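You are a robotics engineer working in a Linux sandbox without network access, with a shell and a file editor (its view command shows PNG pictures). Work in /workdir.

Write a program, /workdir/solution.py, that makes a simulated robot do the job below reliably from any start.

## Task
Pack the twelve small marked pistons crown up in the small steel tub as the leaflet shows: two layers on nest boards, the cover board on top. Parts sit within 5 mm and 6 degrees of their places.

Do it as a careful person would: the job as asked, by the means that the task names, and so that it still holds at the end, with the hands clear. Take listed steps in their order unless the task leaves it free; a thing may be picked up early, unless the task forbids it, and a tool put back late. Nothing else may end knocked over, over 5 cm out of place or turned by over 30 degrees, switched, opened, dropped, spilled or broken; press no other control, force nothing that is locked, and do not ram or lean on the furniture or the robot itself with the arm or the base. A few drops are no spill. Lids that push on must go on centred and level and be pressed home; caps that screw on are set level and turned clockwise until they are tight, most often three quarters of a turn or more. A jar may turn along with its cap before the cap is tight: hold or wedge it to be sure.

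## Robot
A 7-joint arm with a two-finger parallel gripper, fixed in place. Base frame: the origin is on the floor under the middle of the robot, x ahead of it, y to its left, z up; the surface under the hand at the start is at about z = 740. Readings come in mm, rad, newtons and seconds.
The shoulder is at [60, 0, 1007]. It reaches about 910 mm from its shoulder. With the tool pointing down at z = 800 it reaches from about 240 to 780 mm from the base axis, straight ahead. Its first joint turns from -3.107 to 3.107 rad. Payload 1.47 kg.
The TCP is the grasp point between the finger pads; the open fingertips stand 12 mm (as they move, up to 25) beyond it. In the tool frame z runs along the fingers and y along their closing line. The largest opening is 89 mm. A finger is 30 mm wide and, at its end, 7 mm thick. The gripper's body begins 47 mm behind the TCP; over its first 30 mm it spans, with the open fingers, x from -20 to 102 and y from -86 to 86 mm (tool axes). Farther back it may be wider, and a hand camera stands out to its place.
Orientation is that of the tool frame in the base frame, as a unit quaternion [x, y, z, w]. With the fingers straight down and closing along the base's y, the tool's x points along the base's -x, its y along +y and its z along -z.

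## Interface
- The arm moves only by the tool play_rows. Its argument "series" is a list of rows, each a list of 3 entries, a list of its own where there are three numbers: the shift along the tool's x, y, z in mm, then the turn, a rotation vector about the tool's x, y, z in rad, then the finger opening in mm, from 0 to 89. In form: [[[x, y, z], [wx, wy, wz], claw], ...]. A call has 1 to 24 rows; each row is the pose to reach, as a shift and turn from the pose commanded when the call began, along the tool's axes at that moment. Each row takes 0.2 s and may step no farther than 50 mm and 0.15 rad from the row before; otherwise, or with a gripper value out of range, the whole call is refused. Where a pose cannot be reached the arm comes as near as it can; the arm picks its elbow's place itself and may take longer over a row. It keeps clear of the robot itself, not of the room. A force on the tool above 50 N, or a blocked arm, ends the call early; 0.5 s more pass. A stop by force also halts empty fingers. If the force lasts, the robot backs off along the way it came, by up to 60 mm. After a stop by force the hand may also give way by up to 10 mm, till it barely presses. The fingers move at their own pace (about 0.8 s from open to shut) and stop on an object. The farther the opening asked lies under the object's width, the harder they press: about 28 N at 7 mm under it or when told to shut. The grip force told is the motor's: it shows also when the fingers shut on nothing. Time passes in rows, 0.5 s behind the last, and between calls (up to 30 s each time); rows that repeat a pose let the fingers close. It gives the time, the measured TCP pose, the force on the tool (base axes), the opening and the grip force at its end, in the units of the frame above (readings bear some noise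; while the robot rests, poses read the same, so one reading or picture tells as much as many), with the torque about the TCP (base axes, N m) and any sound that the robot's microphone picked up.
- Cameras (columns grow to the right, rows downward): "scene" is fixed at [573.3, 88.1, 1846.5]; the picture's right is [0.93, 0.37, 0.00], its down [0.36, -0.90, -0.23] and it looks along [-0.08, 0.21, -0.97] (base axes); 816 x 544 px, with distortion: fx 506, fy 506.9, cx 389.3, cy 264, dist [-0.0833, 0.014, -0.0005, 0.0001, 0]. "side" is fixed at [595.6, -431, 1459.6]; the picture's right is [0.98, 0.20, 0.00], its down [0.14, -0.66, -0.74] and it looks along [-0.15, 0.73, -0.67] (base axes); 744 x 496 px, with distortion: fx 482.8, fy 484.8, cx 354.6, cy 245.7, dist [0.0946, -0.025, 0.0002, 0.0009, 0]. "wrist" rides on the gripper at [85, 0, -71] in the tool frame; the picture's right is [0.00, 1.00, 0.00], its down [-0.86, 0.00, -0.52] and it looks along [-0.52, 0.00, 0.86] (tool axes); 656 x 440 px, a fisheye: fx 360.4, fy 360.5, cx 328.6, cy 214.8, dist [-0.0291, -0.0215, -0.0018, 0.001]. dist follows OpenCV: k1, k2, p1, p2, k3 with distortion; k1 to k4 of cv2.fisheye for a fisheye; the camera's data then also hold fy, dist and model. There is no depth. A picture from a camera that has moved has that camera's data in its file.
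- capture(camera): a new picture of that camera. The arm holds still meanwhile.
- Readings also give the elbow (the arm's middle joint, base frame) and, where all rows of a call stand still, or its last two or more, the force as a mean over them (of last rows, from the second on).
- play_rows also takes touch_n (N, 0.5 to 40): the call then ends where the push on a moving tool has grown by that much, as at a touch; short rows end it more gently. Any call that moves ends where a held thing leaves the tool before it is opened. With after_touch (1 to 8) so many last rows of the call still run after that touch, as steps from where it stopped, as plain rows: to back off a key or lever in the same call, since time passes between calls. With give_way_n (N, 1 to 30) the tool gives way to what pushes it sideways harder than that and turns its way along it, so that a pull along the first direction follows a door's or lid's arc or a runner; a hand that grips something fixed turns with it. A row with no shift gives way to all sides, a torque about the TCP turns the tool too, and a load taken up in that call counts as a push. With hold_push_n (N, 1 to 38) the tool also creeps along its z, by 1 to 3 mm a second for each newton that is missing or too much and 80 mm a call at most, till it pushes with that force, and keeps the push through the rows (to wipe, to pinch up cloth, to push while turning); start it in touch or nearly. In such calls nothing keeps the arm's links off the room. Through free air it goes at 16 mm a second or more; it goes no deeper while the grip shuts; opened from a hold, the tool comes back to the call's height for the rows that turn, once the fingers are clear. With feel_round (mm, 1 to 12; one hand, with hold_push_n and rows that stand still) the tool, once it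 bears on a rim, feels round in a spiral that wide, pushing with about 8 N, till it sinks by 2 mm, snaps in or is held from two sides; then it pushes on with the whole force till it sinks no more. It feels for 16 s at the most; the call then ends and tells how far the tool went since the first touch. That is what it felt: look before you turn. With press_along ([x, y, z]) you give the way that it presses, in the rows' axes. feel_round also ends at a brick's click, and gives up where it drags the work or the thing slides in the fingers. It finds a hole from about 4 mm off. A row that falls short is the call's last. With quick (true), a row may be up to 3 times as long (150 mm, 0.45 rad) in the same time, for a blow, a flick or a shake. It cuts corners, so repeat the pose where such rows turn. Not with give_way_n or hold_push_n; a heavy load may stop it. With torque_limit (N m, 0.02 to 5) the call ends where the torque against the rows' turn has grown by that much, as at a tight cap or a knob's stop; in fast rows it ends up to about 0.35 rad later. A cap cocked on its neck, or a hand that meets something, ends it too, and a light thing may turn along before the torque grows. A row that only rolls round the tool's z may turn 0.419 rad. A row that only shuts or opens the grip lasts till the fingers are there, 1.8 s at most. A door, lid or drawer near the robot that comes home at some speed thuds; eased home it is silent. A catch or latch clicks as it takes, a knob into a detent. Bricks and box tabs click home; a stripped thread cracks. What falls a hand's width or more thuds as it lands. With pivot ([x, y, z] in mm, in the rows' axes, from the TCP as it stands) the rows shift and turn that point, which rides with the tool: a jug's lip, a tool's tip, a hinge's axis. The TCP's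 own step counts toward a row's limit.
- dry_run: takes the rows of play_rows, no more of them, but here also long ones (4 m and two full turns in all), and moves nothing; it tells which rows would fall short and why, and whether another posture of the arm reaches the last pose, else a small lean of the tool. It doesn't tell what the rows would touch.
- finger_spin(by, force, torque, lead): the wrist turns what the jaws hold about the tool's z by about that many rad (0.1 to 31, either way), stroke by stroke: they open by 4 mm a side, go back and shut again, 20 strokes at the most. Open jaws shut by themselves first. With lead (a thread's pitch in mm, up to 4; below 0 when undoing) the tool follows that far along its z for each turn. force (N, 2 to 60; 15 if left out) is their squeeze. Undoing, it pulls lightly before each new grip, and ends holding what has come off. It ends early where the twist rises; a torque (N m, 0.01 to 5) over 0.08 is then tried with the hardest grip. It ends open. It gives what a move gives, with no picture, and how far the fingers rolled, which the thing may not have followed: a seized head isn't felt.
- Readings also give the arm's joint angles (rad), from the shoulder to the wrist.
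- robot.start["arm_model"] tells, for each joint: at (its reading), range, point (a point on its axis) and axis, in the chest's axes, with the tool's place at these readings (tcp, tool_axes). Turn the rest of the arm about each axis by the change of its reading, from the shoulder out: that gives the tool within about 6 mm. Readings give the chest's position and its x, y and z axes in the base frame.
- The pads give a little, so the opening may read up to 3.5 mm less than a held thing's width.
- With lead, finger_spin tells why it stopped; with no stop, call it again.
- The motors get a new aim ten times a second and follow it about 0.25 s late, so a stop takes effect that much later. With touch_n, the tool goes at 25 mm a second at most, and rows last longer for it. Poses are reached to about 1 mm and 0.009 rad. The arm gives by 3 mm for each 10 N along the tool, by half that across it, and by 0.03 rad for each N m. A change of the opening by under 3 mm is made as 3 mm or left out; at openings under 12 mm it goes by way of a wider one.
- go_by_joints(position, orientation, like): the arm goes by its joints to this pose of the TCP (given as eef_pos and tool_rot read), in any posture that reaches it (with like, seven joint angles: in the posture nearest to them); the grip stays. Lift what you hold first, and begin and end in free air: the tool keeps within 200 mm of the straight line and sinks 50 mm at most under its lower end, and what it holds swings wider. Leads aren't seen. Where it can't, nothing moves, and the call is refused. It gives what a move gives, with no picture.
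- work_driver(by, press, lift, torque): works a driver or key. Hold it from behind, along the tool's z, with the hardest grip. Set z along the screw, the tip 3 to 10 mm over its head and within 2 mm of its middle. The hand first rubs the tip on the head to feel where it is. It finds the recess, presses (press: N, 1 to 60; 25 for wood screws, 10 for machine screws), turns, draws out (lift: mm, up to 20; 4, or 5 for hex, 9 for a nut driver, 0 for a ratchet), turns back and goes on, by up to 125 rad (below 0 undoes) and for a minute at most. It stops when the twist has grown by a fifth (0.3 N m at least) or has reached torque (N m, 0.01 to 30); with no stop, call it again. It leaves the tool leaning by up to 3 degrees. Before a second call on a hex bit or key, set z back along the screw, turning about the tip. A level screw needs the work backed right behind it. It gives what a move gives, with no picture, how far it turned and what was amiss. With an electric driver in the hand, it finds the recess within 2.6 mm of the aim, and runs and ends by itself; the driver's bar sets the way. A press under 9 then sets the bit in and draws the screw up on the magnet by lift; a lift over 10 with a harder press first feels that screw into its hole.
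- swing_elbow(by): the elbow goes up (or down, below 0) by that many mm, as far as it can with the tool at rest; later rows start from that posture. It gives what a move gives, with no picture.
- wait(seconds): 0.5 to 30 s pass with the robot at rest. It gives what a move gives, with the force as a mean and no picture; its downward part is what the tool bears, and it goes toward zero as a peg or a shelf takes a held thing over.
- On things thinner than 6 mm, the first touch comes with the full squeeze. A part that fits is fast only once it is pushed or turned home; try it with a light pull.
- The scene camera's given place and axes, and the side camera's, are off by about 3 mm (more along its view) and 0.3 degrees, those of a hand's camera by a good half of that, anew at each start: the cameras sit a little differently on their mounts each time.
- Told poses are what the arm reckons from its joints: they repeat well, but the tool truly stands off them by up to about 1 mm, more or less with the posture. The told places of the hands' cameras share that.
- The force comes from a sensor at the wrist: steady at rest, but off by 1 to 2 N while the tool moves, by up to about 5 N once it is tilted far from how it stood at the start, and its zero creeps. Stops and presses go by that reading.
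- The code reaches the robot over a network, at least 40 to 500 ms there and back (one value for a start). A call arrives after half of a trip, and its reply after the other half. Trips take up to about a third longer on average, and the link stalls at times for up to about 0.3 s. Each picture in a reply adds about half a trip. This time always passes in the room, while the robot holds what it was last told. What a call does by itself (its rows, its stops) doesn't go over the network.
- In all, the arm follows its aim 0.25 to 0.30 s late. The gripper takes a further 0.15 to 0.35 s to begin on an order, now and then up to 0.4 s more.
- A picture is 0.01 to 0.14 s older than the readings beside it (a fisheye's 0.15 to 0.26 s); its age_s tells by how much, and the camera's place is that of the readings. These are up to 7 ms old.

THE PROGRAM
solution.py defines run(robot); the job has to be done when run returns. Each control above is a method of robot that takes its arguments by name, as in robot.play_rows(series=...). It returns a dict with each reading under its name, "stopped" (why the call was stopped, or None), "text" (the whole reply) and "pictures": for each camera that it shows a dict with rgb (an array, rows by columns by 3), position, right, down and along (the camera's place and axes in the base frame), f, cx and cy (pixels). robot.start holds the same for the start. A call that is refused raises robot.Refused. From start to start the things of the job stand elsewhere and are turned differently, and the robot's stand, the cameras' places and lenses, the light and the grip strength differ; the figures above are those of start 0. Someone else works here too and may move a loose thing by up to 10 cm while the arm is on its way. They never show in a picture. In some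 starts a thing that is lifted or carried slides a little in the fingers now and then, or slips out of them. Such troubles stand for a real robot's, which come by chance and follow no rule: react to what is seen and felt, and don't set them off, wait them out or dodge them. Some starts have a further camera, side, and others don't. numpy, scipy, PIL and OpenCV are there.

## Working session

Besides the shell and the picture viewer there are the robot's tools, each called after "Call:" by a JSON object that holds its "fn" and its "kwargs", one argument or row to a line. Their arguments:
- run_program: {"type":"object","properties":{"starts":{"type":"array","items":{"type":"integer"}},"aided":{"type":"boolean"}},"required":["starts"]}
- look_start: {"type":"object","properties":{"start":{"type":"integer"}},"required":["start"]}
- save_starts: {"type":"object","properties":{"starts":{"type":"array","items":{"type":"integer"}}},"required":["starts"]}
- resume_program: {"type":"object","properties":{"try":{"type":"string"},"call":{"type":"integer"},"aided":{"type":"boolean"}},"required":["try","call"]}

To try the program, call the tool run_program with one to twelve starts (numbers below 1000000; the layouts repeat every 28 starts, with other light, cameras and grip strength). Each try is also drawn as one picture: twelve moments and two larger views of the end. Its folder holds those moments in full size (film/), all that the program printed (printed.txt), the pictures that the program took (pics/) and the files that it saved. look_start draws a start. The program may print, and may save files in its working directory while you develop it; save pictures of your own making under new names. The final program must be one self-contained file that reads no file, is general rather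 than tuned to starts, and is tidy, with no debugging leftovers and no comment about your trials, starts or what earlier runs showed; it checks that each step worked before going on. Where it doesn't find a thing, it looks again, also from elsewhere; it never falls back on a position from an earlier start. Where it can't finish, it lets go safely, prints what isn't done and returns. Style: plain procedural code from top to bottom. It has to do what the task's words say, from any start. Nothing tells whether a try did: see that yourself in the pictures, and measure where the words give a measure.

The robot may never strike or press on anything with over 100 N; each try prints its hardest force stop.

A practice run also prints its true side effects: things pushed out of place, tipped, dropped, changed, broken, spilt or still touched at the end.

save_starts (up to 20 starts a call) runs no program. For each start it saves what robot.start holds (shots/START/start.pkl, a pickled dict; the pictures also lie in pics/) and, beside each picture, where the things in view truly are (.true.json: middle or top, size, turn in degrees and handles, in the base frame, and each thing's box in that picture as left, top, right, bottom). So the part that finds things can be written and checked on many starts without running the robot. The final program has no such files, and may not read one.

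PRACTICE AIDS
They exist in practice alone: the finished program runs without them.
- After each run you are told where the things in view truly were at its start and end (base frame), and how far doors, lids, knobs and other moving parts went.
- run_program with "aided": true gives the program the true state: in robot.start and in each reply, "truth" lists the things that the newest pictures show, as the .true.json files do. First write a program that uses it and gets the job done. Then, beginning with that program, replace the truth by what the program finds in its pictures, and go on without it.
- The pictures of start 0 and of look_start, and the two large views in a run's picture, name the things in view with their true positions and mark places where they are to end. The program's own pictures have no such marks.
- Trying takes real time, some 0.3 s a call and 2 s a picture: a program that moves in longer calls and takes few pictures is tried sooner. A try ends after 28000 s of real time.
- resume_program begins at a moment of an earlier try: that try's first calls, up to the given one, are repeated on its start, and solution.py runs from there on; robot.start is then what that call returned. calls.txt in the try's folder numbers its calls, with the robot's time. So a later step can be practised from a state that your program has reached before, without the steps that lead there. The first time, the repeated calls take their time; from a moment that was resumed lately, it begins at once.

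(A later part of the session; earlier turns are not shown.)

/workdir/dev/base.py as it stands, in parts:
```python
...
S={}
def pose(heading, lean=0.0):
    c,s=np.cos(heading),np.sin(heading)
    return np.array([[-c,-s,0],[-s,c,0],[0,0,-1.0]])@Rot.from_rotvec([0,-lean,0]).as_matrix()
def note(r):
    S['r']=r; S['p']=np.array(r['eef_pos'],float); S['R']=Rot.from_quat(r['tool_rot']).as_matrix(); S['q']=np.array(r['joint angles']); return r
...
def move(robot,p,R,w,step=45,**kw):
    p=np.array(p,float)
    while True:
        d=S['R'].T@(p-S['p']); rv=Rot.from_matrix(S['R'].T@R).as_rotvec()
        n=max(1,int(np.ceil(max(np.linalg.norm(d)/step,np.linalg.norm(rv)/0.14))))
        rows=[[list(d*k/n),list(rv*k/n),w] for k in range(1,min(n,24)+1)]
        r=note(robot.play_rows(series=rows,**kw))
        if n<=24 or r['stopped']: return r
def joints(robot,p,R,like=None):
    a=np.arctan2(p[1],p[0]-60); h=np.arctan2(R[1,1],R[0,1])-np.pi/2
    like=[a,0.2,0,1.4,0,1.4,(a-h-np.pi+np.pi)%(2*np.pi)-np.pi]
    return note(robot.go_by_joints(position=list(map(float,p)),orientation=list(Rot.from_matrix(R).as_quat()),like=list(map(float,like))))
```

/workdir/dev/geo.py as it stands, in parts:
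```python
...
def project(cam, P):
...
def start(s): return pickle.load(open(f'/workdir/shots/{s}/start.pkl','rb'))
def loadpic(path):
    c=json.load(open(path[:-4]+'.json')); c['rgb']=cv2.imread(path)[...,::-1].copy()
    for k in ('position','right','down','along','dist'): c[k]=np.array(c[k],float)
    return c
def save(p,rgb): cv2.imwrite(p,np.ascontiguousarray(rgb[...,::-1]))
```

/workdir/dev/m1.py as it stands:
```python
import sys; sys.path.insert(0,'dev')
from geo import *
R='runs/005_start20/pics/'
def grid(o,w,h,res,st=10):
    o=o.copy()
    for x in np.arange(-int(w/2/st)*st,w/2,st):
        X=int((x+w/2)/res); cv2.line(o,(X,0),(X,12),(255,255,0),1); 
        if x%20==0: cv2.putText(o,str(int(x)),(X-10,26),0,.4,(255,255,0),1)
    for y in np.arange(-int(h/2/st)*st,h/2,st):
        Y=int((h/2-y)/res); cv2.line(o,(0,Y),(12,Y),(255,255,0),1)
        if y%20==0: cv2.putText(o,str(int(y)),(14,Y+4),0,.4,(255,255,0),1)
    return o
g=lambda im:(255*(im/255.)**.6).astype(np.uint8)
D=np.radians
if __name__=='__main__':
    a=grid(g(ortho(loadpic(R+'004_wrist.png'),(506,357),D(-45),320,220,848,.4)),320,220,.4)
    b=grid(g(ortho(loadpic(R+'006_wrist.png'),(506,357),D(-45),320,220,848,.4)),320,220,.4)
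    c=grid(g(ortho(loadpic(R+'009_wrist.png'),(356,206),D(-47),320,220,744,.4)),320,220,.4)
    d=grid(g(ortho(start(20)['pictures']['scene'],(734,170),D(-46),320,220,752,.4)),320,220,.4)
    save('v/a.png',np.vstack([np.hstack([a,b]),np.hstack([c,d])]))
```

Call:
{"fn": "run_program", "kwargs": {
  "starts": [20]
}}

```text
start 20: the program ran to its end; ended at 165 s after 88 calls; force stops 1, the hardest at 50 N; side effects: none; picture: runs/007_start20/film.png
truly, at the start (base frame, mm): small steel tub middle [506.0, 357.0, 794.0], turned -45.0 degrees; nest board middle [355.0, 616.0, 758.0], turned -45.0 degrees; small marked piston middle [123.0, 550.0, 763.0], turned 146.0 degrees; small marked piston middle [196.0, 492.0, 763.0], turned 95.0 degrees; small marked piston middle [276.0, 419.0, 763.0], turned 33.0 degrees; small marked piston middle [64.0, 465.0, 763.0], turned 91.0 degrees; small marked piston middle [109.0, 383.0, 763.0], turned 143.0 degrees; small marked piston middle [187.0, 342.0, 763.0], turned 170.0 degrees; nest board middle [734.0, 170.0, 758.0], turned -46.0 degrees; small marked piston middle [505.0, 99.0, 763.0], turned 36.0 degrees; small marked piston middle [599.0, 54.0, 763.0], turned 75.0 degrees; small marked piston middle [666.0, -35.0, 763.0], turned 141.0 degrees; small marked piston middle [437.0, 32.0, 763.0], turned 61.0 degrees; small marked piston middle [526.0, -21.0, 763.0], turned -137.0 degrees; small marked piston middle [606.0, -89.0, 763.0], turned -130.0 degrees; cover board middle [356.0, 206.0, 754.0], turned -47.0 degrees
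truly, at the end (base frame, mm): small steel tub middle [529.0, 325.0, 794.0], turned -41.0 degrees; nest board middle [356.0, 616.0, 758.0], turned -45.0 degrees; small marked piston middle [123.0, 550.0, 763.0], turned 146.0 degrees; small marked piston middle [196.0, 492.0, 763.0], turned 95.0 degrees; small marked piston middle [276.0, 419.0, 763.0], turned 33.0 degrees; small marked piston middle [64.0, 465.0, 763.0], turned 91.0 degrees; small marked piston middle [109.0, 383.0, 763.0], turned 143.0 degrees; small marked piston middle [187.0, 342.0, 763.0], turned 170.0 degrees; nest board middle [742.0, 167.0, 758.0], turned -45.0 degrees; small marked piston middle [505.0, 99.0, 763.0], turned 36.0 degrees; small marked piston middle [599.0, 54.0, 763.0], turned 75.0 degrees; small marked piston middle [666.0, -35.0, 763.0], turned 141.0 degrees; small marked piston middle [437.0, 32.0, 763.0], turned 61.0 degrees; small marked piston middle [526.0, -21.0, 763.0], turned -137.0 degrees; small marked piston middle [606.0, -89.0, 763.0], turned -130.0 degrees; cover board middle [356.0, 206.0, 754.0], turned -47.0 degrees
y 56 790 [ 1.000e-01 -1.090e+01  7.904e+02] [2.7, 2.2, -1.6] True
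y 56 797 [ -0.  -11.  796.9] [1.0, 0.9, 0.0] True
y 56 803 [-5.000e-01 -1.870e+01  8.044e+02] [0.7, 0.6, 1.0] True
y 56 809 [-1.000e-01 -2.480e+01  8.104e+02] [0.7, 0.8, 1.2] True
y 56 815 [ 1.000e-01 -3.170e+01  8.166e+02] [0.5, 0.8, 1.3] True
y 56 821 [ 1.000e-01 -3.660e+01  8.225e+02] [0.5, 0.5, 0.0] True
y 56 827 [ -0.  -42.9 828.4] [0.9, 1.0, 1.1] True
y 56 835 [-6.00e-01 -4.41e+01  8.35e+02] [0.8, 0.9, -0.8] True
y 56 845 [ 1.00e-01 -4.42e+01  8.46e+02] [0.9, 1.0, -0.7] True
y 56 860 [ 1.000e-01 -4.490e+01  8.599e+02] [1.8, 1.6, -0.4] True
-x 785 [-1.047e+02 -1.000e-01  7.855e+02] [0.5, -0.6, 0.2] True
-x 795 [-1.060e+02 -1.000e-01  7.956e+02] [0.8, -0.8, 0.2] True
-x 805 [-1.101e+02 -1.000e-01  8.052e+02] [0.6, -0.6, -0.3] True
-x 815 [-1.102e+02  4.000e-01  8.151e+02] [1.0, -0.2, -0.5] True
-x 830 [-1.102e+02 -1.000e-01  8.303e+02] [0.9, -0.4, -0.2] True
cam 30 [2.900e+01 1.000e-01 7.777e+02] [-1.1, 1.5, -0.2] True
cam 41 [4.120e+01 5.000e-01 7.807e+02] [0.0, -0.1, 1.3] True
cam 55 [ 5.470e+01 -6.000e-01  7.759e+02] [0.1, 0.1, 0.0] False
cam 70 [7.040e+01 3.000e-01 7.754e+02] [-0.2, 0.0, -0.1] False
cam 85 [ 8.680e+01 -6.000e-01  7.758e+02] [0.0, 0.3, 0.1] False
pocket [383.2, 529.9, 774.6] [0.4, -0.1, 0.7]
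pocket [327.0, 587.6, 767.4] [-0.1, -0.3, 1.1]
table [559.1, 149.1, 827.1] [-0.1, 0.0, 0.2]
```

```bash
cd /workdir; cat runs/007*/printed.txt; ls runs/007*/pics
```

```text
y 56 790 [ 1.000e-01 -1.090e+01  7.904e+02] [2.7, 2.2, -1.6] True
y 56 797 [ -0.  -11.  796.9] [1.0, 0.9, 0.0] True
y 56 803 [-5.000e-01 -1.870e+01  8.044e+02] [0.7, 0.6, 1.0] True
y 56 809 [-1.000e-01 -2.480e+01  8.104e+02] [0.7, 0.8, 1.2] True
y 56 815 [ 1.000e-01 -3.170e+01  8.166e+02] [0.5, 0.8, 1.3] True
y 56 821 [ 1.000e-01 -3.660e+01  8.225e+02] [0.5, 0.5, 0.0] True
y 56 827 [ -0.  -42.9 828.4] [0.9, 1.0, 1.1] True
y 56 835 [-6.00e-01 -4.41e+01  8.35e+02] [0.8, 0.9, -0.8] True
y 56 845 [ 1.00e-01 -4.42e+01  8.46e+02] [0.9, 1.0, -0.7] True
y 56 860 [ 1.000e-01 -4.490e+01  8.599e+02] [1.8, 1.6, -0.4] True
-x 785 [-1.047e+02 -1.000e-01  7.855e+02] [0.5, -0.6, 0.2] True
-x 795 [-1.060e+02 -1.000e-01  7.956e+02] [0.8, -0.8, 0.2] True
-x 805 [-1.101e+02 -1.000e-01  8.052e+02] [0.6, -0.6, -0.3] True
-x 815 [-1.102e+02  4.000e-01  8.151e+02] [1.0, -0.2, -0.5] True
-x 830 [-1.102e+02 -1.000e-01  8.303e+02] [0.9, -0.4, -0.2] True
cam 30 [2.900e+01 1.000e-01 7.777e+02] [-1.1, 1.5, -0.2] True
cam 41 [4.120e+01 5.000e-01 7.807e+02] [0.0, -0.1, 1.3] True
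cam 55 [ 5.470e+01 -6.000e-01  7.759e+02] [0.1, 0.1, 0.0] False
cam 70 [7.040e+01 3.000e-01 7.754e+02] [-0.2, 0.0, -0.1] False
cam 85 [ 8.680e+01 -6.000e-01  7.758e+02] [0.0, 0.3, 0.1] False
pocket [383.2, 529.9, 774.6] [0.4, -0.1, 0.7]
pocket [327.0, 587.6, 767.4] [-0.1, -0.3, 1.1]
table [559.1, 149.1, 827.1] [-0.1, 0.0, 0.2]
000_scene.json
000_scene.png
000_side.json
000_side.png
000_wrist.json
000_wrist.png
006_wrist.json
006_wrist.png
011_wrist.json
011_wrist.png
110_side.json
110_side.png
111_scene.json
111_scene.png
```

```bash
cd /workdir; python3 -c "
import sys; sys.path.insert(0,'dev')
from m1 import *
R='runs/007_start20/pics/'
a=loadpic(R+'110_side.png'); c=project(a,[450,-150,1290]).astype(int); print(c)
A=cv2.resize(g(a['rgb'][c[1]-100:c[1]+100,c[0]-100:c[0]+100]),(700,700),interpolation=cv2.INTER_CUBIC)
b=loadpic(R+'006_wrist.png')
B=cv2.resize((255*(b['rgb'][220:440,200:460]/255.)**.45).astype(np.uint8),(827,700),interpolation=cv2.INTER_CUBIC)
save('v/a.png',np.hstack([A,B]))
"
```

```text
[365 189]
```

View /workdir/v/a.png

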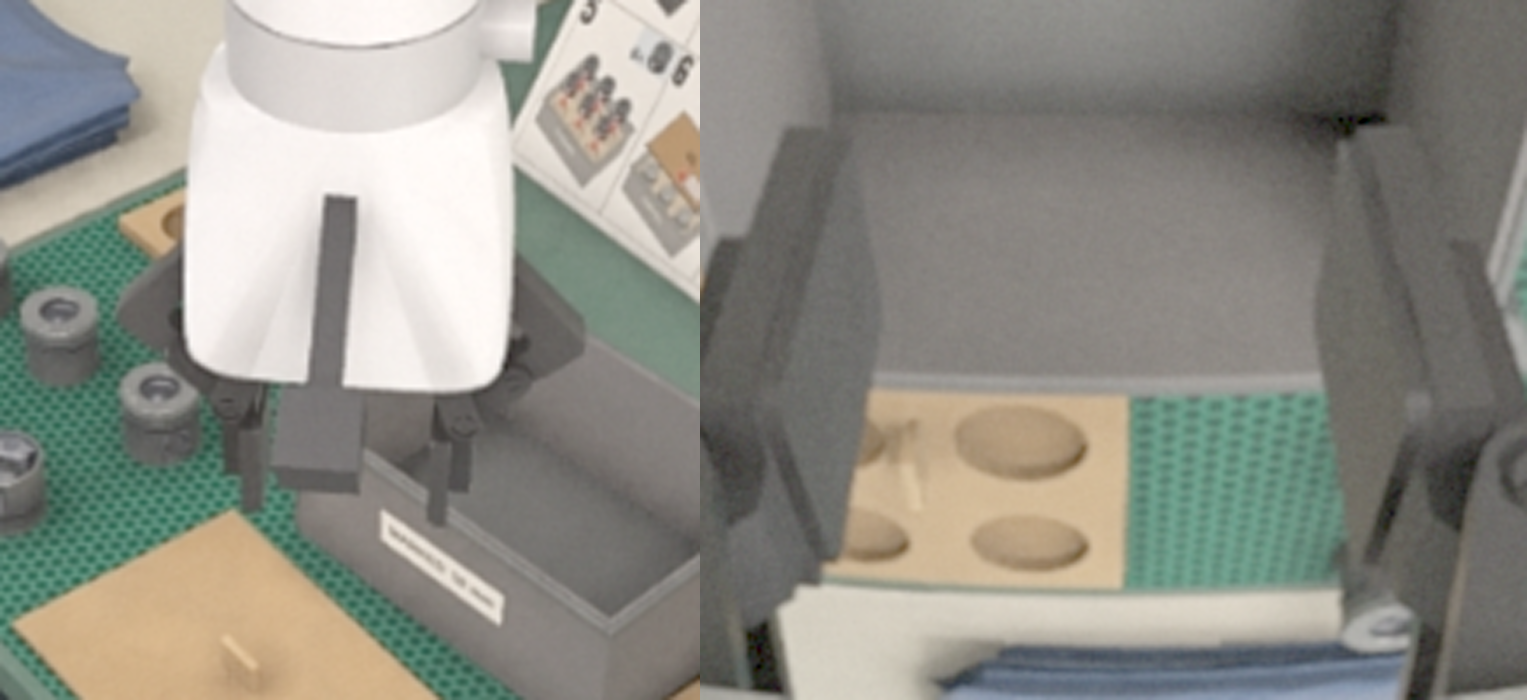

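```bash
cd /workdir; cat dev/base.py > solution.py; cat >> solution.py <<'E'
def run(robot):
    note(robot.start); S['m']=robot.start['arm_model']
    np.set_printoptions(suppress=True)
    D=np.radians
    T=robot.start['truth']
    tub=[t for t in T if 'tub' in t['name']][0]
    C=np.array(tub['centre'][:2]);Y=tub['yaw']
    def at(u,v,c=C,yaw=Y):
        return np.array(c)+u*np.array([np.cos(D(yaw)),np.sin(D(yaw))])+v*np.array([-np.sin(D(yaw)),np.cos(D(yaw))])
    def uv(p):
        d=np.array(p[:2])-C; return np.round([d@[np.cos(D(Y)),np.sin(D(Y))],d@[-np.sin(D(Y)),np.cos(D(Y))],p[2]],1)
    def grip(w):
        r=note(robot.play_rows(series=[[[0,0,0],[0,0,0],w]])); print('grip',w,r['gripper_width'],r['grasp_force'],r['time']); return r
    if Y==-45:
        R=pose(D(Y+180+45))
        joints(robot,[*at(0,0),950],R)
        w=56
        for ang,zs in ((45,(792,797,803,809,815,821,827,840,862)),(25,(797,809,821)),(65,(797,809,821))):
            R=pose(D(Y+180+ang)); v=-5
            move(robot,[*at(0,v),880],R,w)
            for z in zs:
                move(robot,[*at(0,v),z],R,w)
                r=move(robot,[*at(0,v-36),z],R,w,step=2.5,touch_n=4)
                q=uv(r['eef_pos']); print('diag',ang,'h',round(848-q[2],1),'support',round(86+q[1],1),r['force'],bool(r['stopped']))
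                v=q[1]+3
                move(robot,[*at(0,v),z],R,w)
        move(robot,[*at(0,0),950],R,w)
    else:
        nb=[t for t in T if 'nest' in t['name']][0]; c=nb['centre'][:2]; y=nb['yaw']
        R=pose(D(Y+180)); joints(robot,[*at(0,0),1000],R); robot.wait(seconds=.5); robot.capture(camera='wrist')
        R=pose(D(y+180))
        move(robot,[*c,930],R,30); move(robot,[*c,930],R,30); robot.capture(camera='wrist')
        move(robot,[*c,779.5],R,30); move(robot,[*c,779.5],R,30); robot.capture(camera='wrist'); grip(0)
        move(robot,[*c,910],R,0); r=robot.wait(seconds=.5); print(r['text']); robot.capture(camera='wrist')
        R=pose(D(Y+180))
        move(robot,[*C,910],R,0); move(robot,[*C,897],R,0); print(S['r']['eef_pos']); robot.capture(camera='wrist')
        r=move(robot,[*C,778],R,0,step=5,touch_n=6); print(r['text'])
        robot.capture(camera='wrist'); grip(25)
        move(robot,[*C,930],R,80); robot.wait(seconds=.5); robot.capture(camera='wrist')
        p=[t for t in T if 'pist' in t['name'] and t['tilt']==0][2]['centre'][:2]
        move(robot,[*p,930],R,80); move(robot,[*p,840],R,70); robot.wait(seconds=.5); robot.capture(camera='wrist')
        move(robot,[*p,799],R,70);move(robot,[*p,799],R,70)
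        grip(0); move(robot,[*p,930],R,0); print(robot.wait(seconds=.5)['text']); robot.capture(camera='wrist')
        t=at(0,40.5); R=pose(D(Y+270))
        move(robot,[*t,930],R,0); move(robot,[*t,930],R,0);robot.capture(camera='wrist')
        move(robot,[*t,820],R,0); move(robot,[*t,820],R,0);robot.capture(camera='wrist')
        r=move(robot,[*t,800],R,0,step=1.5,touch_n=5); print(r['text'])
        robot.capture(camera='wrist'); grip(54); grip(57)
        move(robot,[*t,930],R,57); robot.wait(seconds=.5); robot.capture(camera='wrist')
E
```

```text
(no output)
```

Call:
{"fn": "run_program", "kwargs": {
  "starts": [20,19],
  "aided": true
}}

```text
start 20: the program ran to its end; ended at 65 s after 50 calls; force stops 0; side effects: none; picture: runs/008_start20/film.png
truly, at the start (base frame, mm): small steel tub middle [506.0, 357.0, 794.0], turned -45.0 degrees; nest board middle [355.0, 616.0, 758.0], turned -45.0 degrees; small marked piston middle [123.0, 550.0, 763.0], turned 146.0 degrees; small marked piston middle [196.0, 492.0, 763.0], turned 95.0 degrees; small marked piston middle [276.0, 419.0, 763.0], turned 33.0 degrees; small marked piston middle [64.0, 465.0, 763.0], turned 91.0 degrees; small marked piston middle [109.0, 383.0, 763.0], turned 143.0 degrees; small marked piston middle [187.0, 342.0, 763.0], turned 170.0 degrees; nest board middle [734.0, 170.0, 758.0], turned -46.0 degrees; small marked piston middle [505.0, 99.0, 763.0], turned 36.0 degrees; small marked piston middle [599.0, 54.0, 763.0], turned 75.0 degrees; small marked piston middle [666.0, -35.0, 763.0], turned 141.0 degrees; small marked piston middle [437.0, 32.0, 763.0], turned 61.0 degrees; small marked piston middle [526.0, -21.0, 763.0], turned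 -137.0 degrees; small marked piston middle [606.0, -89.0, 763.0], turned -130.0 degrees; cover board middle [356.0, 206.0, 754.0], turned -47.0 degrees
truly, at the end (base frame, mm): small steel tub middle [506.0, 357.0, 794.0], turned -45.0 degrees; nest board middle [355.0, 616.0, 758.0], turned -45.0 degrees; small marked piston middle [123.0, 550.0, 763.0], turned 146.0 degrees; small marked piston middle [196.0, 492.0, 763.0], turned 95.0 degrees; small marked piston middle [276.0, 419.0, 763.0], turned 33.0 degrees; small marked piston middle [64.0, 465.0, 763.0], turned 91.0 degrees; small marked piston middle [109.0, 383.0, 763.0], turned 143.0 degrees; small marked piston middle [187.0, 342.0, 763.0], turned 170.0 degrees; nest board middle [734.0, 170.0, 758.0], turned -46.0 degrees; small marked piston middle [505.0, 99.0, 763.0], turned 36.0 degrees; small marked piston middle [599.0, 54.0, 763.0], turned 75.0 degrees; small marked piston middle [666.0, -35.0, 763.0], turned 141.0 degrees; small marked piston middle [437.0, 32.0, 763.0], turned 61.0 degrees; small marked piston middle [526.0, -21.0, 763.0], turned -137.0 degrees; small marked piston middle [606.0, -89.0, 763.0], turned -130.0 degrees; cover board middle [356.0, 206.0, 754.0], turned -47.0 degrees
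diag 45 h 55.1 support 57.1 [1.7, 0.8, 0.3] True
diag 45 h 51.5 support 56.4 [0.8, 0.5, -0.4] True
diag 45 h 44.1 support 51.5 [0.8, 0.9, 0.7] True
diag 45 h 37.7 support 47.4 [0.6, 0.8, -0.3] True
diag 45 h 31.6 support 43.9 [0.2, 0.0, -0.1] True
diag 45 h 26.9 support 40.9 [0.8, 0.8, -0.3] True
diag 45 h 19.7 support 39.6 [0.7, 1.0, 2.4] True
diag 45 h 6.6 support 35.1 [0.8, 0.8, -1.0] True
diag 45 h -14.8 support 35.1 [0.8, 1.0, -0.4] True
diag 25 h 49.4 support 68.5 [0.1, 0.2, 0.2] True
diag 25 h 38.1 support 57.9 [0.0, 0.9, 1.4] True
diag 25 h 25.8 support 47.4 [0.9, 0.4, 0.4] True
diag 65 h 51.1 support 45.8 [0.4, 0.1, -0.3] False
diag 65 h 38.0 support 32.8 [0.2, 0.1, -0.1] True
diag 65 h 26.1 support 30.6 [0.2, 0.8, -0.1] True

start 19: the program ran to its end; ended at 55 s after 45 calls; force stops 0; side effects: none; picture: runs/008_start19/film.png
truly, at the start (base frame, mm): small steel tub middle [510.0, 392.0, 794.0], turned -49.0 degrees; nest board middle [302.0, 608.0, 758.0], turned -59.0 degrees; small marked piston middle [99.0, 580.0, 763.0], turned -42.0 degrees; small marked piston middle [154.0, 502.0, 763.0], turned 6.0 degrees; small marked piston middle [249.0, 422.0, 763.0], turned 60.0 degrees; small marked piston middle [47.0, 520.0, 763.0], turned 94.0 degrees; small marked piston middle [97.0, 418.0, 763.0], turned 135.0 degrees; small marked piston middle [175.0, 360.0, 763.0], turned -162.0 degrees; nest board middle [821.0, 291.0, 758.0], turned -136.0 degrees; small marked piston middle [470.0, 117.0, 763.0], turned 46.0 degrees; small marked piston middle [582.0, 72.0, 763.0], turned 78.0 degrees; small marked piston middle [663.0, 1.0, 763.0], turned 154.0 degrees; small marked piston middle [432.0, 56.0, 763.0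], turned 131.0 degrees; small marked piston middle [527.0, 11.0, 763.0], turned -134.0 degrees; small marked piston middle [567.0, -58.0, 763.0], turned 60.0 degrees; cover board middle [332.0, 247.0, 754.0], turned -43.0 degrees
truly, at the end (base frame, mm): small steel tub middle [510.0, 392.0, 794.0], turned -49.0 degrees; nest board middle [509.0, 393.0, 762.0], turned -49.0 degrees; small marked piston middle [99.0, 580.0, 763.0], turned -42.0 degrees; small marked piston middle [154.0, 502.0, 763.0], turned 6.0 degrees; small marked piston middle [540.0, 420.0, 775.0], turned 153.0 degrees; small marked piston middle [47.0, 520.0, 763.0], turned 94.0 degrees; small marked piston middle [97.0, 418.0, 763.0], turned 135.0 degrees; small marked piston middle [175.0, 360.0, 763.0], turned -162.0 degrees; nest board middle [821.0, 291.0, 758.0], turned -136.0 degrees; small marked piston middle [470.0, 117.0, 763.0], turned 46.0 degrees; small marked piston middle [582.0, 72.0, 763.0], turned 78.0 degrees; small marked piston middle [663.0, 1.0, 763.0], turned 154.0 degrees; small marked piston middle [432.0, 56.0, 763.0], turned 131.0 degrees; small marked piston middle [527.0, 11.0, 763.0], turned -134.0 degrees; small marked piston middle [567.0, -58.0, 763.0], turned 60.0 degrees; cover board middle [332.0, 247.0, 754.0], turned -43.0 degrees
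grip 0 6.1 27.3 12.4
time: 15.5
eef_pos: [302.7, 608.2, 908.4]
tool_rot: [0.871, -0.491, 0.0, -0.001]
force: [-0.2, 0.1, -0.3]
mean force: [-0.1, -0.02, -0.41]
moment: [0.0, -0.03, 0.0]
gripper_width: 6.1
grasp_force: 26.7
joint angles: [1.154, 0.703, 0.058, 1.21, -0.038, 1.227, 2.238]
elbow: [150.0, 210.9, 1195.8]
chest position: [0.1, -0.0, 1007.0]
chest axes: [[1.0, 0.0, 0.0], [0.0, 1.0, 0.0], [0.0, 0.0, 1.0]]
[510.1, 392.2, 896.2]
time: 25.1
eef_pos: [509.8, 392.2, 782.7]
tool_rot: [0.911, -0.413, 0.002, -0.001]
force: [-0.4, 0.0, 0.6]
moment: [-0.09, -0.09, 0.0]
gripper_width: 6.1
grasp_force: 27.2
joint angles: [0.724, 0.646, -0.009, 1.684, 0.005, 0.806, 1.566]
elbow: [223.8, 144.0, 1209.0]
joints allow a turn about the tool's z of: [1.92, -5.236]
chest position: [0.1, -0.0, 1007.0]
chest axes: [[1.0, 0.0, 0.0], [0.0, 1.0, 0.0], [0.0, 0.0, 1.0]]
stopped in row 24: the force on the tool changed by as much as was asked; the commanded pose now lies on the row's line, as far along as the tool got
grip 25 24.8 0.1 26.5
grip 0 52.0 27.7 38.4
time: 40.6
eef_pos: [248.6, 422.6, 929.7]
tool_rot: [0.909, -0.416, 0.003, 0.002]
force: [-0.1, 0.0, -1.5]
mean force: [-0.09, 0.01, -1.31]
moment: [0.01, -0.02, 0.0]
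gripper_width: 52.0
grasp_force: 27.7
joint angles: [0.953, 0.019, 0.202, 2.129, -0.01, 0.997, 2.019]
elbow: [85.0, 53.1, 1299.1]
chest position: [0.1, -0.0, 1007.0]
chest axes: [[1.0, 0.0, 0.0], [0.0, 1.0, 0.0], [0.0, 0.0, 1.0]]
time: 49.2
eef_pos: [540.1, 418.7, 814.5]
tool_rot: [0.937, 0.349, 0.001, 0.001]
force: [0.0, 0.0, -0.9]
moment: [-0.02, 0.0, 0.0]
gripper_width: 52.0
grasp_force: 28.1
joint angles: [0.621, 0.733, 0.131, 1.44, -0.108, 0.974, 0.065]
elbow: [247.2, 142.0, 1190.1]
joints allow a turn about the tool's z of: [3.316, -3.491]
chest position: [0.1, -0.0, 1007.0]
chest axes: [[1.0, 0.0, 0.0], [0.0, 1.0, 0.0], [0.0, 0.0, 1.0]]
stopped in row 9: the force on the tool changed by as much as was asked; the commanded pose now lies on the row's line, as far along as the tool got
grip 54 54.1 0.3 50.7
grip 57 57.1 0.2 52.0
```

```bash
cd /workdir; ls runs; cat runs/008*/printed.txt | grep -v chest; ls runs/00[89]*/pics
```

```text
001_start0
004_start7
005_start20
006_start20
007_start20
008_start19
008_start20
grip 0 6.1 27.3 12.4
time: 15.5
eef_pos: [302.7, 608.2, 908.4]
tool_rot: [0.871, -0.491, 0.0, -0.001]
force: [-0.2, 0.1, -0.3]
mean force: [-0.1, -0.02, -0.41]
moment: [0.0, -0.03, 0.0]
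gripper_width: 6.1
grasp_force: 26.7
joint angles: [1.154, 0.703, 0.058, 1.21, -0.038, 1.227, 2.238]
elbow: [150.0, 210.9, 1195.8]
[510.1, 392.2, 896.2]
time: 25.1
eef_pos: [509.8, 392.2, 782.7]
tool_rot: [0.911, -0.413, 0.002, -0.001]
force: [-0.4, 0.0, 0.6]
moment: [-0.09, -0.09, 0.0]
gripper_width: 6.1
grasp_force: 27.2
joint angles: [0.724, 0.646, -0.009, 1.684, 0.005, 0.806, 1.566]
elbow: [223.8, 144.0, 1209.0]
joints allow a turn about the tool's z of: [1.92, -5.236]
stopped in row 24: the force on the tool changed by as much as was asked; the commanded pose now lies on the row's line, as far along as the tool got
grip 25 24.8 0.1 26.5
grip 0 52.0 27.7 38.4
time: 40.6
eef_pos: [248.6, 422.6, 929.7]
tool_rot: [0.909, -0.416, 0.003, 0.002]
force: [-0.1, 0.0, -1.5]
mean force: [-0.09, 0.01, -1.31]
moment: [0.01, -0.02, 0.0]
gripper_width: 52.0
grasp_force: 27.7
joint angles: [0.953, 0.019, 0.202, 2.129, -0.01, 0.997, 2.019]
elbow: [85.0, 53.1, 1299.1]
time: 49.2
eef_pos: [540.1, 418.7, 814.5]
tool_rot: [0.937, 0.349, 0.001, 0.001]
force: [0.0, 0.0, -0.9]
moment: [-0.02, 0.0, 0.0]
gripper_width: 52.0
grasp_force: 28.1
joint angles: [0.621, 0.733, 0.131, 1.44, -0.108, 0.974, 0.065]
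elbow: [247.2, 142.0, 1190.1]
joints allow a turn about the tool's z of: [3.316, -3.491]
stopped in row 9: the force on the tool changed by as much as was asked; the commanded pose now lies on the row's line, as far along as the tool got
grip 54 54.1 0.3 50.7
grip 57 57.1 0.2 52.0
diag 45 h 55.1 support 57.1 [1.7, 0.8, 0.3] True
diag 45 h 51.5 support 56.4 [0.8, 0.5, -0.4] True
diag 45 h 44.1 support 51.5 [0.8, 0.9, 0.7] True
diag 45 h 37.7 support 47.4 [0.6, 0.8, -0.3] True
diag 45 h 31.6 support 43.9 [0.2, 0.0, -0.1] True
diag 45 h 26.9 support 40.9 [0.8, 0.8, -0.3] True
diag 45 h 19.7 support 39.6 [0.7, 1.0, 2.4] True
diag 45 h 6.6 support 35.1 [0.8, 0.8, -1.0] True
diag 45 h -14.8 support 35.1 [0.8, 1.0, -0.4] True
diag 25 h 49.4 support 68.5 [0.1, 0.2, 0.2] True
diag 25 h 38.1 support 57.9 [0.0, 0.9, 1.4] True
diag 25 h 25.8 support 47.4 [0.9, 0.4, 0.4] True
diag 65 h 51.1 support 45.8 [0.4, 0.1, -0.3] False
diag 65 h 38.0 support 32.8 [0.2, 0.1, -0.1] True
diag 65 h 26.1 support 30.6 [0.2, 0.8, -0.1] True
runs/008_start19/pics:
000_scene.json
000_scene.png
000_side.json
000_side.png
000_wrist.json
000_wrist.png
004_wrist.json
004_wrist.png
007_wrist.json
007_wrist.png
011_wrist.json
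011_wrist.png
015_wrist.json
015_wrist.png
019_wrist.json
019_wrist.png
022_wrist.json
022_wrist.png
026_wrist.json
026_wrist.png
031_wrist.json
031_wrist.png
038_wrist.json
038_wrist.png
042_wrist.json
042_wrist.png
045_wrist.json
045_wrist.png
048_wrist.json
048_wrist.png
054_wrist.json
054_wrist.png

runs/008_start20/pics:
000_scene.json
000_scene.png
000_side.json
000_side.png
000_wrist.json
000_wrist.png
```

```bash
cd /workdir; python3 -c "
import cv2,numpy as np,glob
f=['runs/008_start19/pics/%03d_wrist.png'%i for i in (11,15,19,22,26,31,38,42,45,54)]
ims=[cv2.imread(x) for x in f]
ims=[ims[i] for i in (0,2,3,4,5,6,7,8,9)]
cv2.imwrite('v/a.png',np.vstack([np.hstack(ims[i*3:i*3+3]) for i in range(3)]))
"
```

```text
(no output)
```

View /workdir/v/a.png

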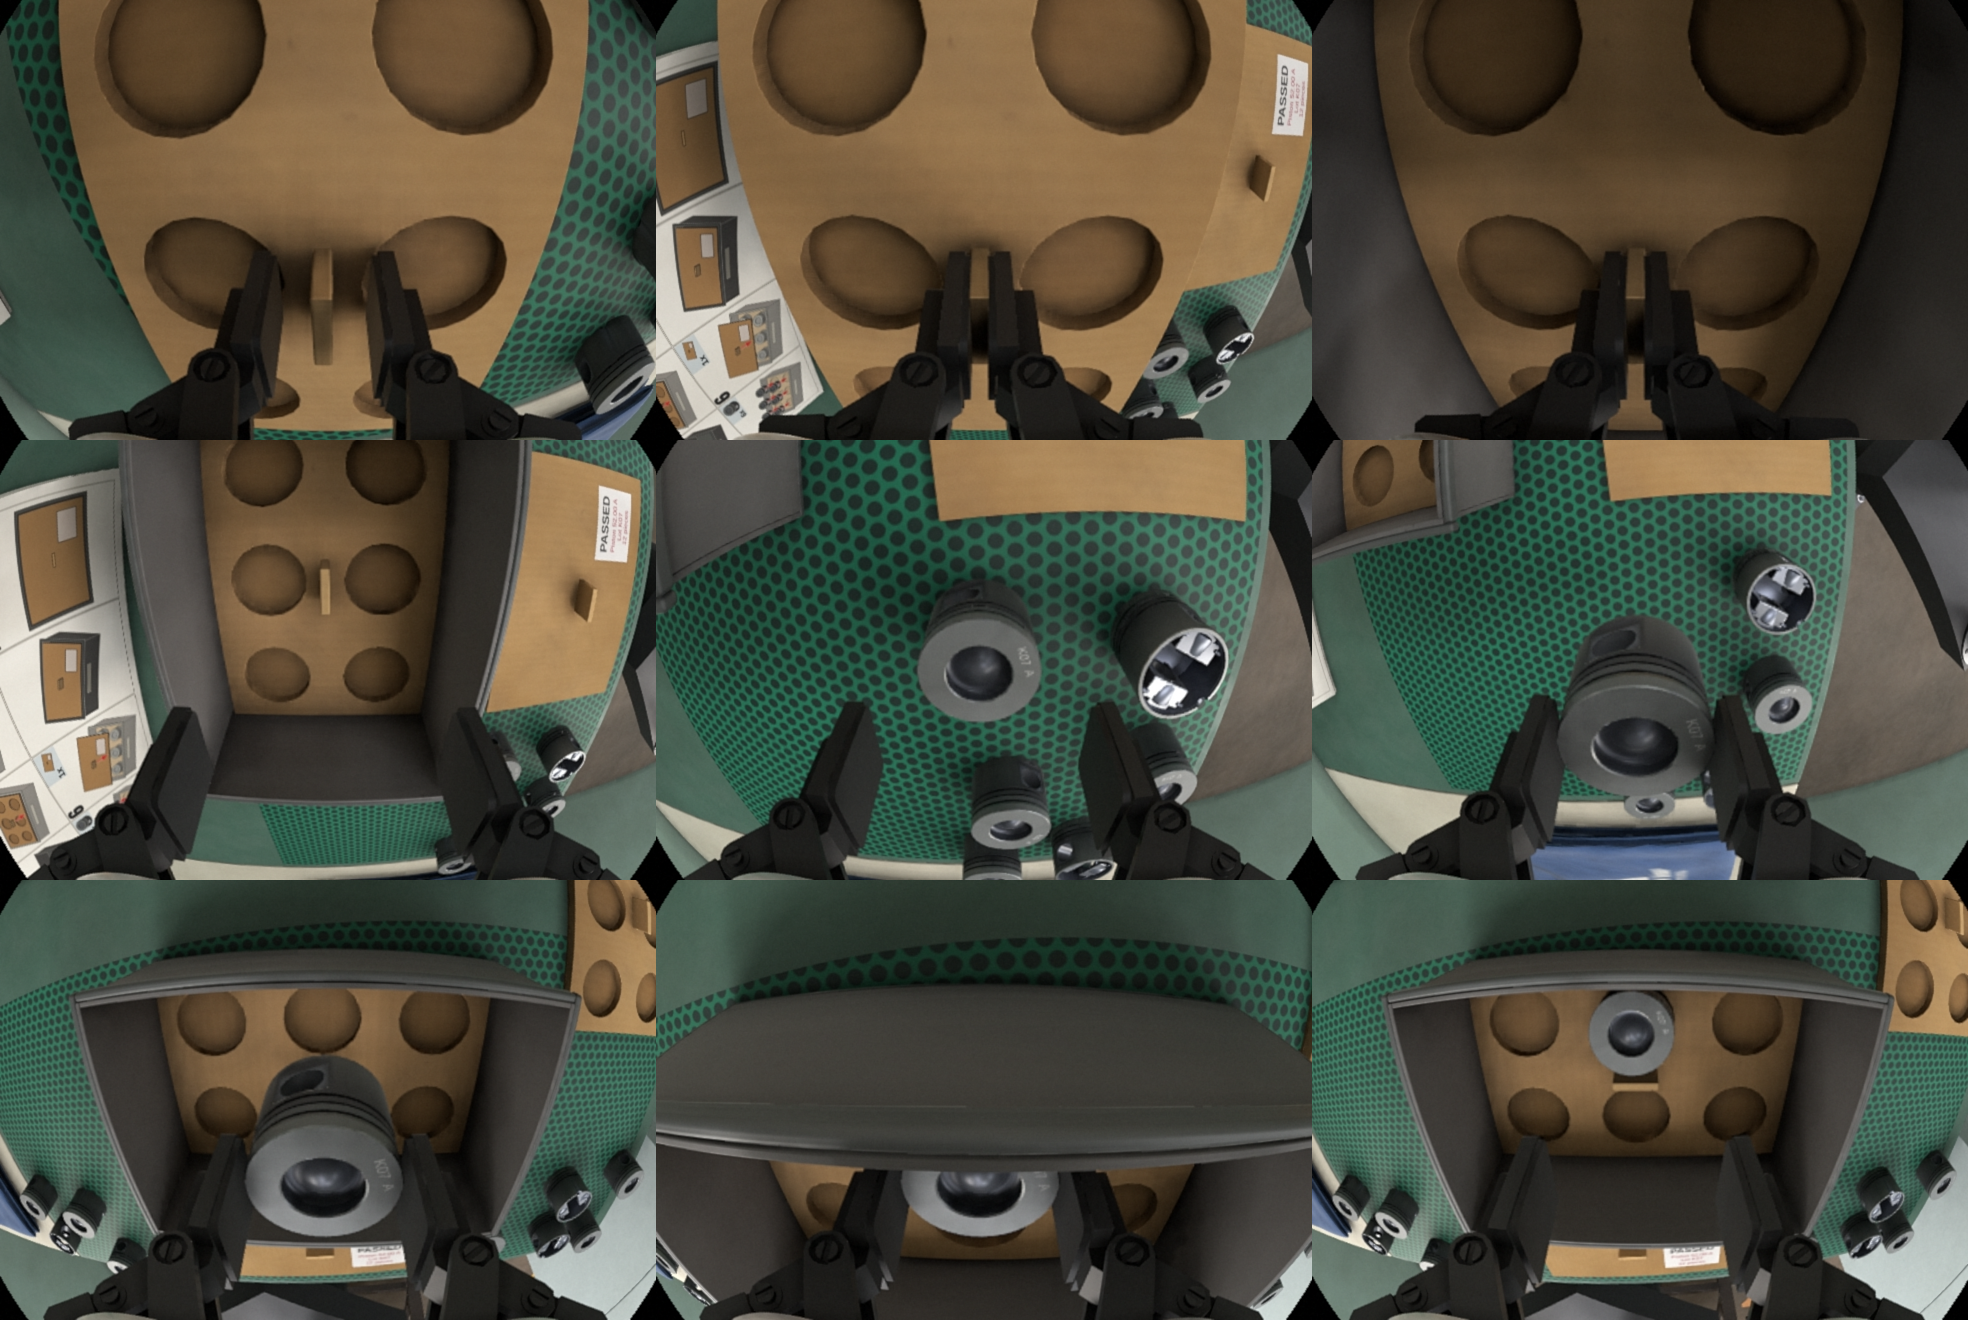

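```bash
cd /workdir; python3 -c "
import sys; sys.path.insert(0,'dev')
from m1 import *
R='runs/008_start19/pics/'
a=loadpic(R+'042_wrist.png')['rgb'][160:380,225:425]
b=loadpic(R+'031_wrist.png')['rgb'][120:300,245:590]
c=loadpic(R+'026_wrist.png')['rgb'][0:400,430:600]
d=loadpic(R+'019_wrist.png')['rgb'][0:160,360:580]
up=lambda im,f:cv2.resize(g(im),None,fx=f,fy=f,interpolation=cv2.INTER_CUBIC)
o=np.zeros((1500,1900,3),np.uint8)
for im,x,y in ((up(a,4),0,0),(up(b,3),820,0),(up(c,2.3),820,560),(up(d,3.6),0,900)):
    o[y:y+im.shape[0],x:x+im.shape[1]]=im
save('v/a.png',o)
"
```

```text
(no output)
```

View /workdir/v/a.png

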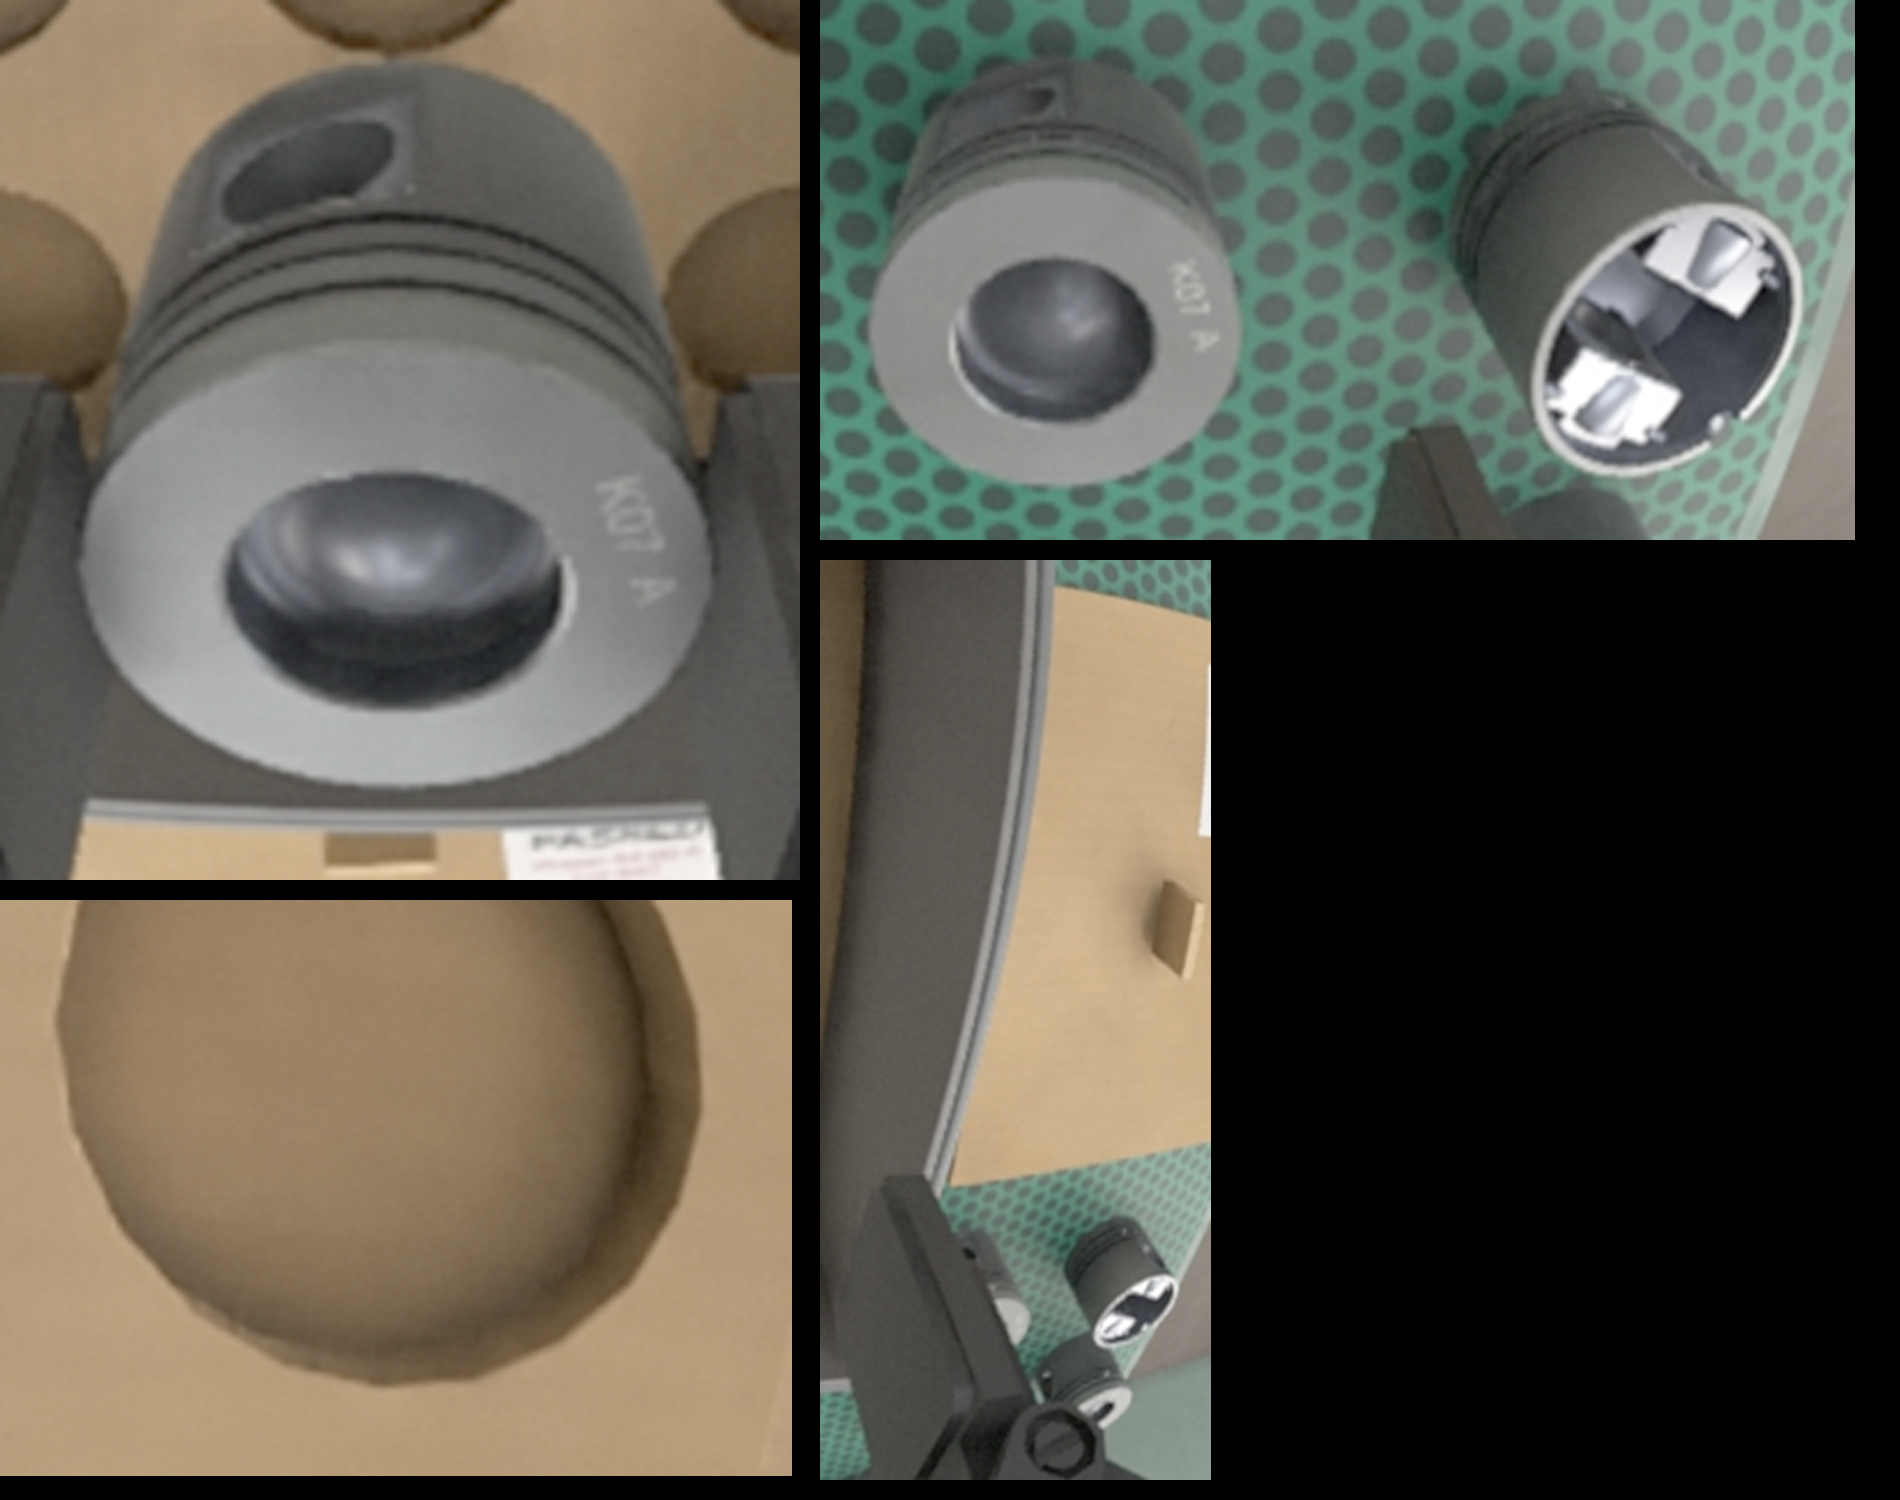

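```bash
cd /workdir; cat > dev/m3.py <<'E'
from m1 import *
np.set_printoptions(precision=2,suppress=True,linewidth=200)
def col(cam,P):
    uv=project(cam,P).astype(np.float32); h,w=cam['rgb'].shape[:2]
    ok=(uv[:,0]>0)&(uv[:,0]<w-1)&(uv[:,1]>0)&(uv[:,1]<h-1)
    if ok.sum()<5: return np.zeros(3)
    return np.median(cv2.remap(cv2.GaussianBlur(cam['rgb'],(0,0),.7),uv[ok][None,:,0],uv[ok][None,:,1],1)[0],0)
f=lambda c:'%3d %5.2f %5.2f'%(c.mean(),np.log((c[0]+1)/(c[2]+1)),np.log((c[1]+1)/np.sqrt((c[0]+1)*(c[2]+1))))
for s in [1,5,7,8,14,19,20]:
    d=start(s)['pictures']
    for c in ('scene','wrist'):
        T=json.load(open(f'shots/{s}/pics/000_{c}.true.json'))['things']; out={}
        for t in T:
            C=np.array(t['centre']); rg=np.random.default_rng(0)
            if 'tub' in t['name']: out['tub']=col(d[c],np.c_[C[:2]+rg.uniform(-70,70,(200,2)),np.full(200,840)])
            if 'board' in t['name']: out[t['name'][:5]]=col(d[c],np.c_[C[:2]+rg.uniform(-70,70,(200,2)),np.full(200,748)])
            if 'pist' in t['name'] and t['tilt']==0:
                a=rg.uniform(0,7,50); out['crown']=col(d[c],np.c_[C[0]+19*np.cos(a),C[1]+19*np.sin(a),np.full(50,786)])
                a=rg.uniform(0,7,90); out['mat']=col(d[c],np.c_[C[0]+50*np.cos(a),C[1]+50*np.sin(a),np.full(90,740)])
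        print(s,c,' | '.join(k+' '+f(v) for k,v in sorted(out.items())))
ims=[cv2.resize(start(s)['pictures']['wrist']['rgb'],(328,220),interpolation=cv2.INTER_AREA) for s in range(28)]
ims+= [ims[0]*0]*2
save('v/a.png',np.vstack([np.hstack(ims[i*5:i*5+5]) for i in range(6)]))
E
python3 dev/m3.py
```

```text
1 scene cover 186  0.06  0.04 | crown  88  0.03  0.09 | mat  48 -0.29  0.40 | nest  100  0.70  0.11 | tub  45  0.07  0.05
1 wrist cover 120  0.74  0.10 | crown 108  0.10  0.04 | mat  62 -0.21  0.29 | nest  107  0.74  0.10 | tub  38  0.15  0.04
5 scene cover 206  0.06  0.01 | crown 107  0.06  0.02 | mat  43 -0.10  0.28 | nest  100  0.71  0.08 | tub  49  0.07  0.03
5 wrist cover 110  0.69  0.10 | crown 114  0.04  0.03 | mat  50 -0.29  0.34 | nest   95  0.70  0.10 | tub  46  0.06  0.03
7 scene cover 115  0.70  0.05 | crown  88  0.00  0.06 | mat  46 -0.32  0.36 | nest  108  0.71  0.06 | tub  56  0.06  0.00
7 wrist cover 130  0.67  0.05 | crown 107  0.01  0.03 | mat  60 -0.41  0.43 | nest   70  0.63  0.01 | tub  69  0.08 -0.03
8 scene cover 125  0.72  0.11 | crown 114  0.07  0.04 | mat  57 -0.33  0.41 | nest  114  0.74  0.10 | tub  55  0.12  0.04
8 wrist cover 139  0.71  0.10 | crown 131  0.07  0.03 | mat  55 -0.22  0.35 | nest  112  0.72  0.08 | tub  50  0.16  0.02
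14 scene cover 121  0.53  0.11 | crown 105  0.09  0.03 | mat  53 -0.36  0.43 | nest  123  0.74  0.08 | tub  44  0.15  0.02
14 wrist cover 121  0.75  0.06 | crown  32  0.21  0.02 | mat  32  0.18  0.03 | nest  111  0.73  0.05 | tub  43  0.16  0.01
19 scene cover 103  0.66  0.06 | crown 103  0.00  0.01 | mat  51 -0.34  0.36 | nest   94  0.67  0.07 | tub  43  0.03  0.02
19 wrist cover 116  0.65  0.07 | crown 106 -0.01  0.02 | mat  43  0.02  0.03 | nest   73  0.42  0.07 | tub  57  0.04 -0.00
20 scene cover 123  0.68  0.08 | crown 128  0.04  0.01 | mat  58 -0.31  0.36 | nest  134  0.66  0.08 | tub  61  0.06  0.02
20 wrist cover 116  0.71  0.08 | crown 117  0.01  0.03 | mat  51 -0.24  0.31 | nest   34  0.13  0.02 | tub  43  0.10 -0.00
```

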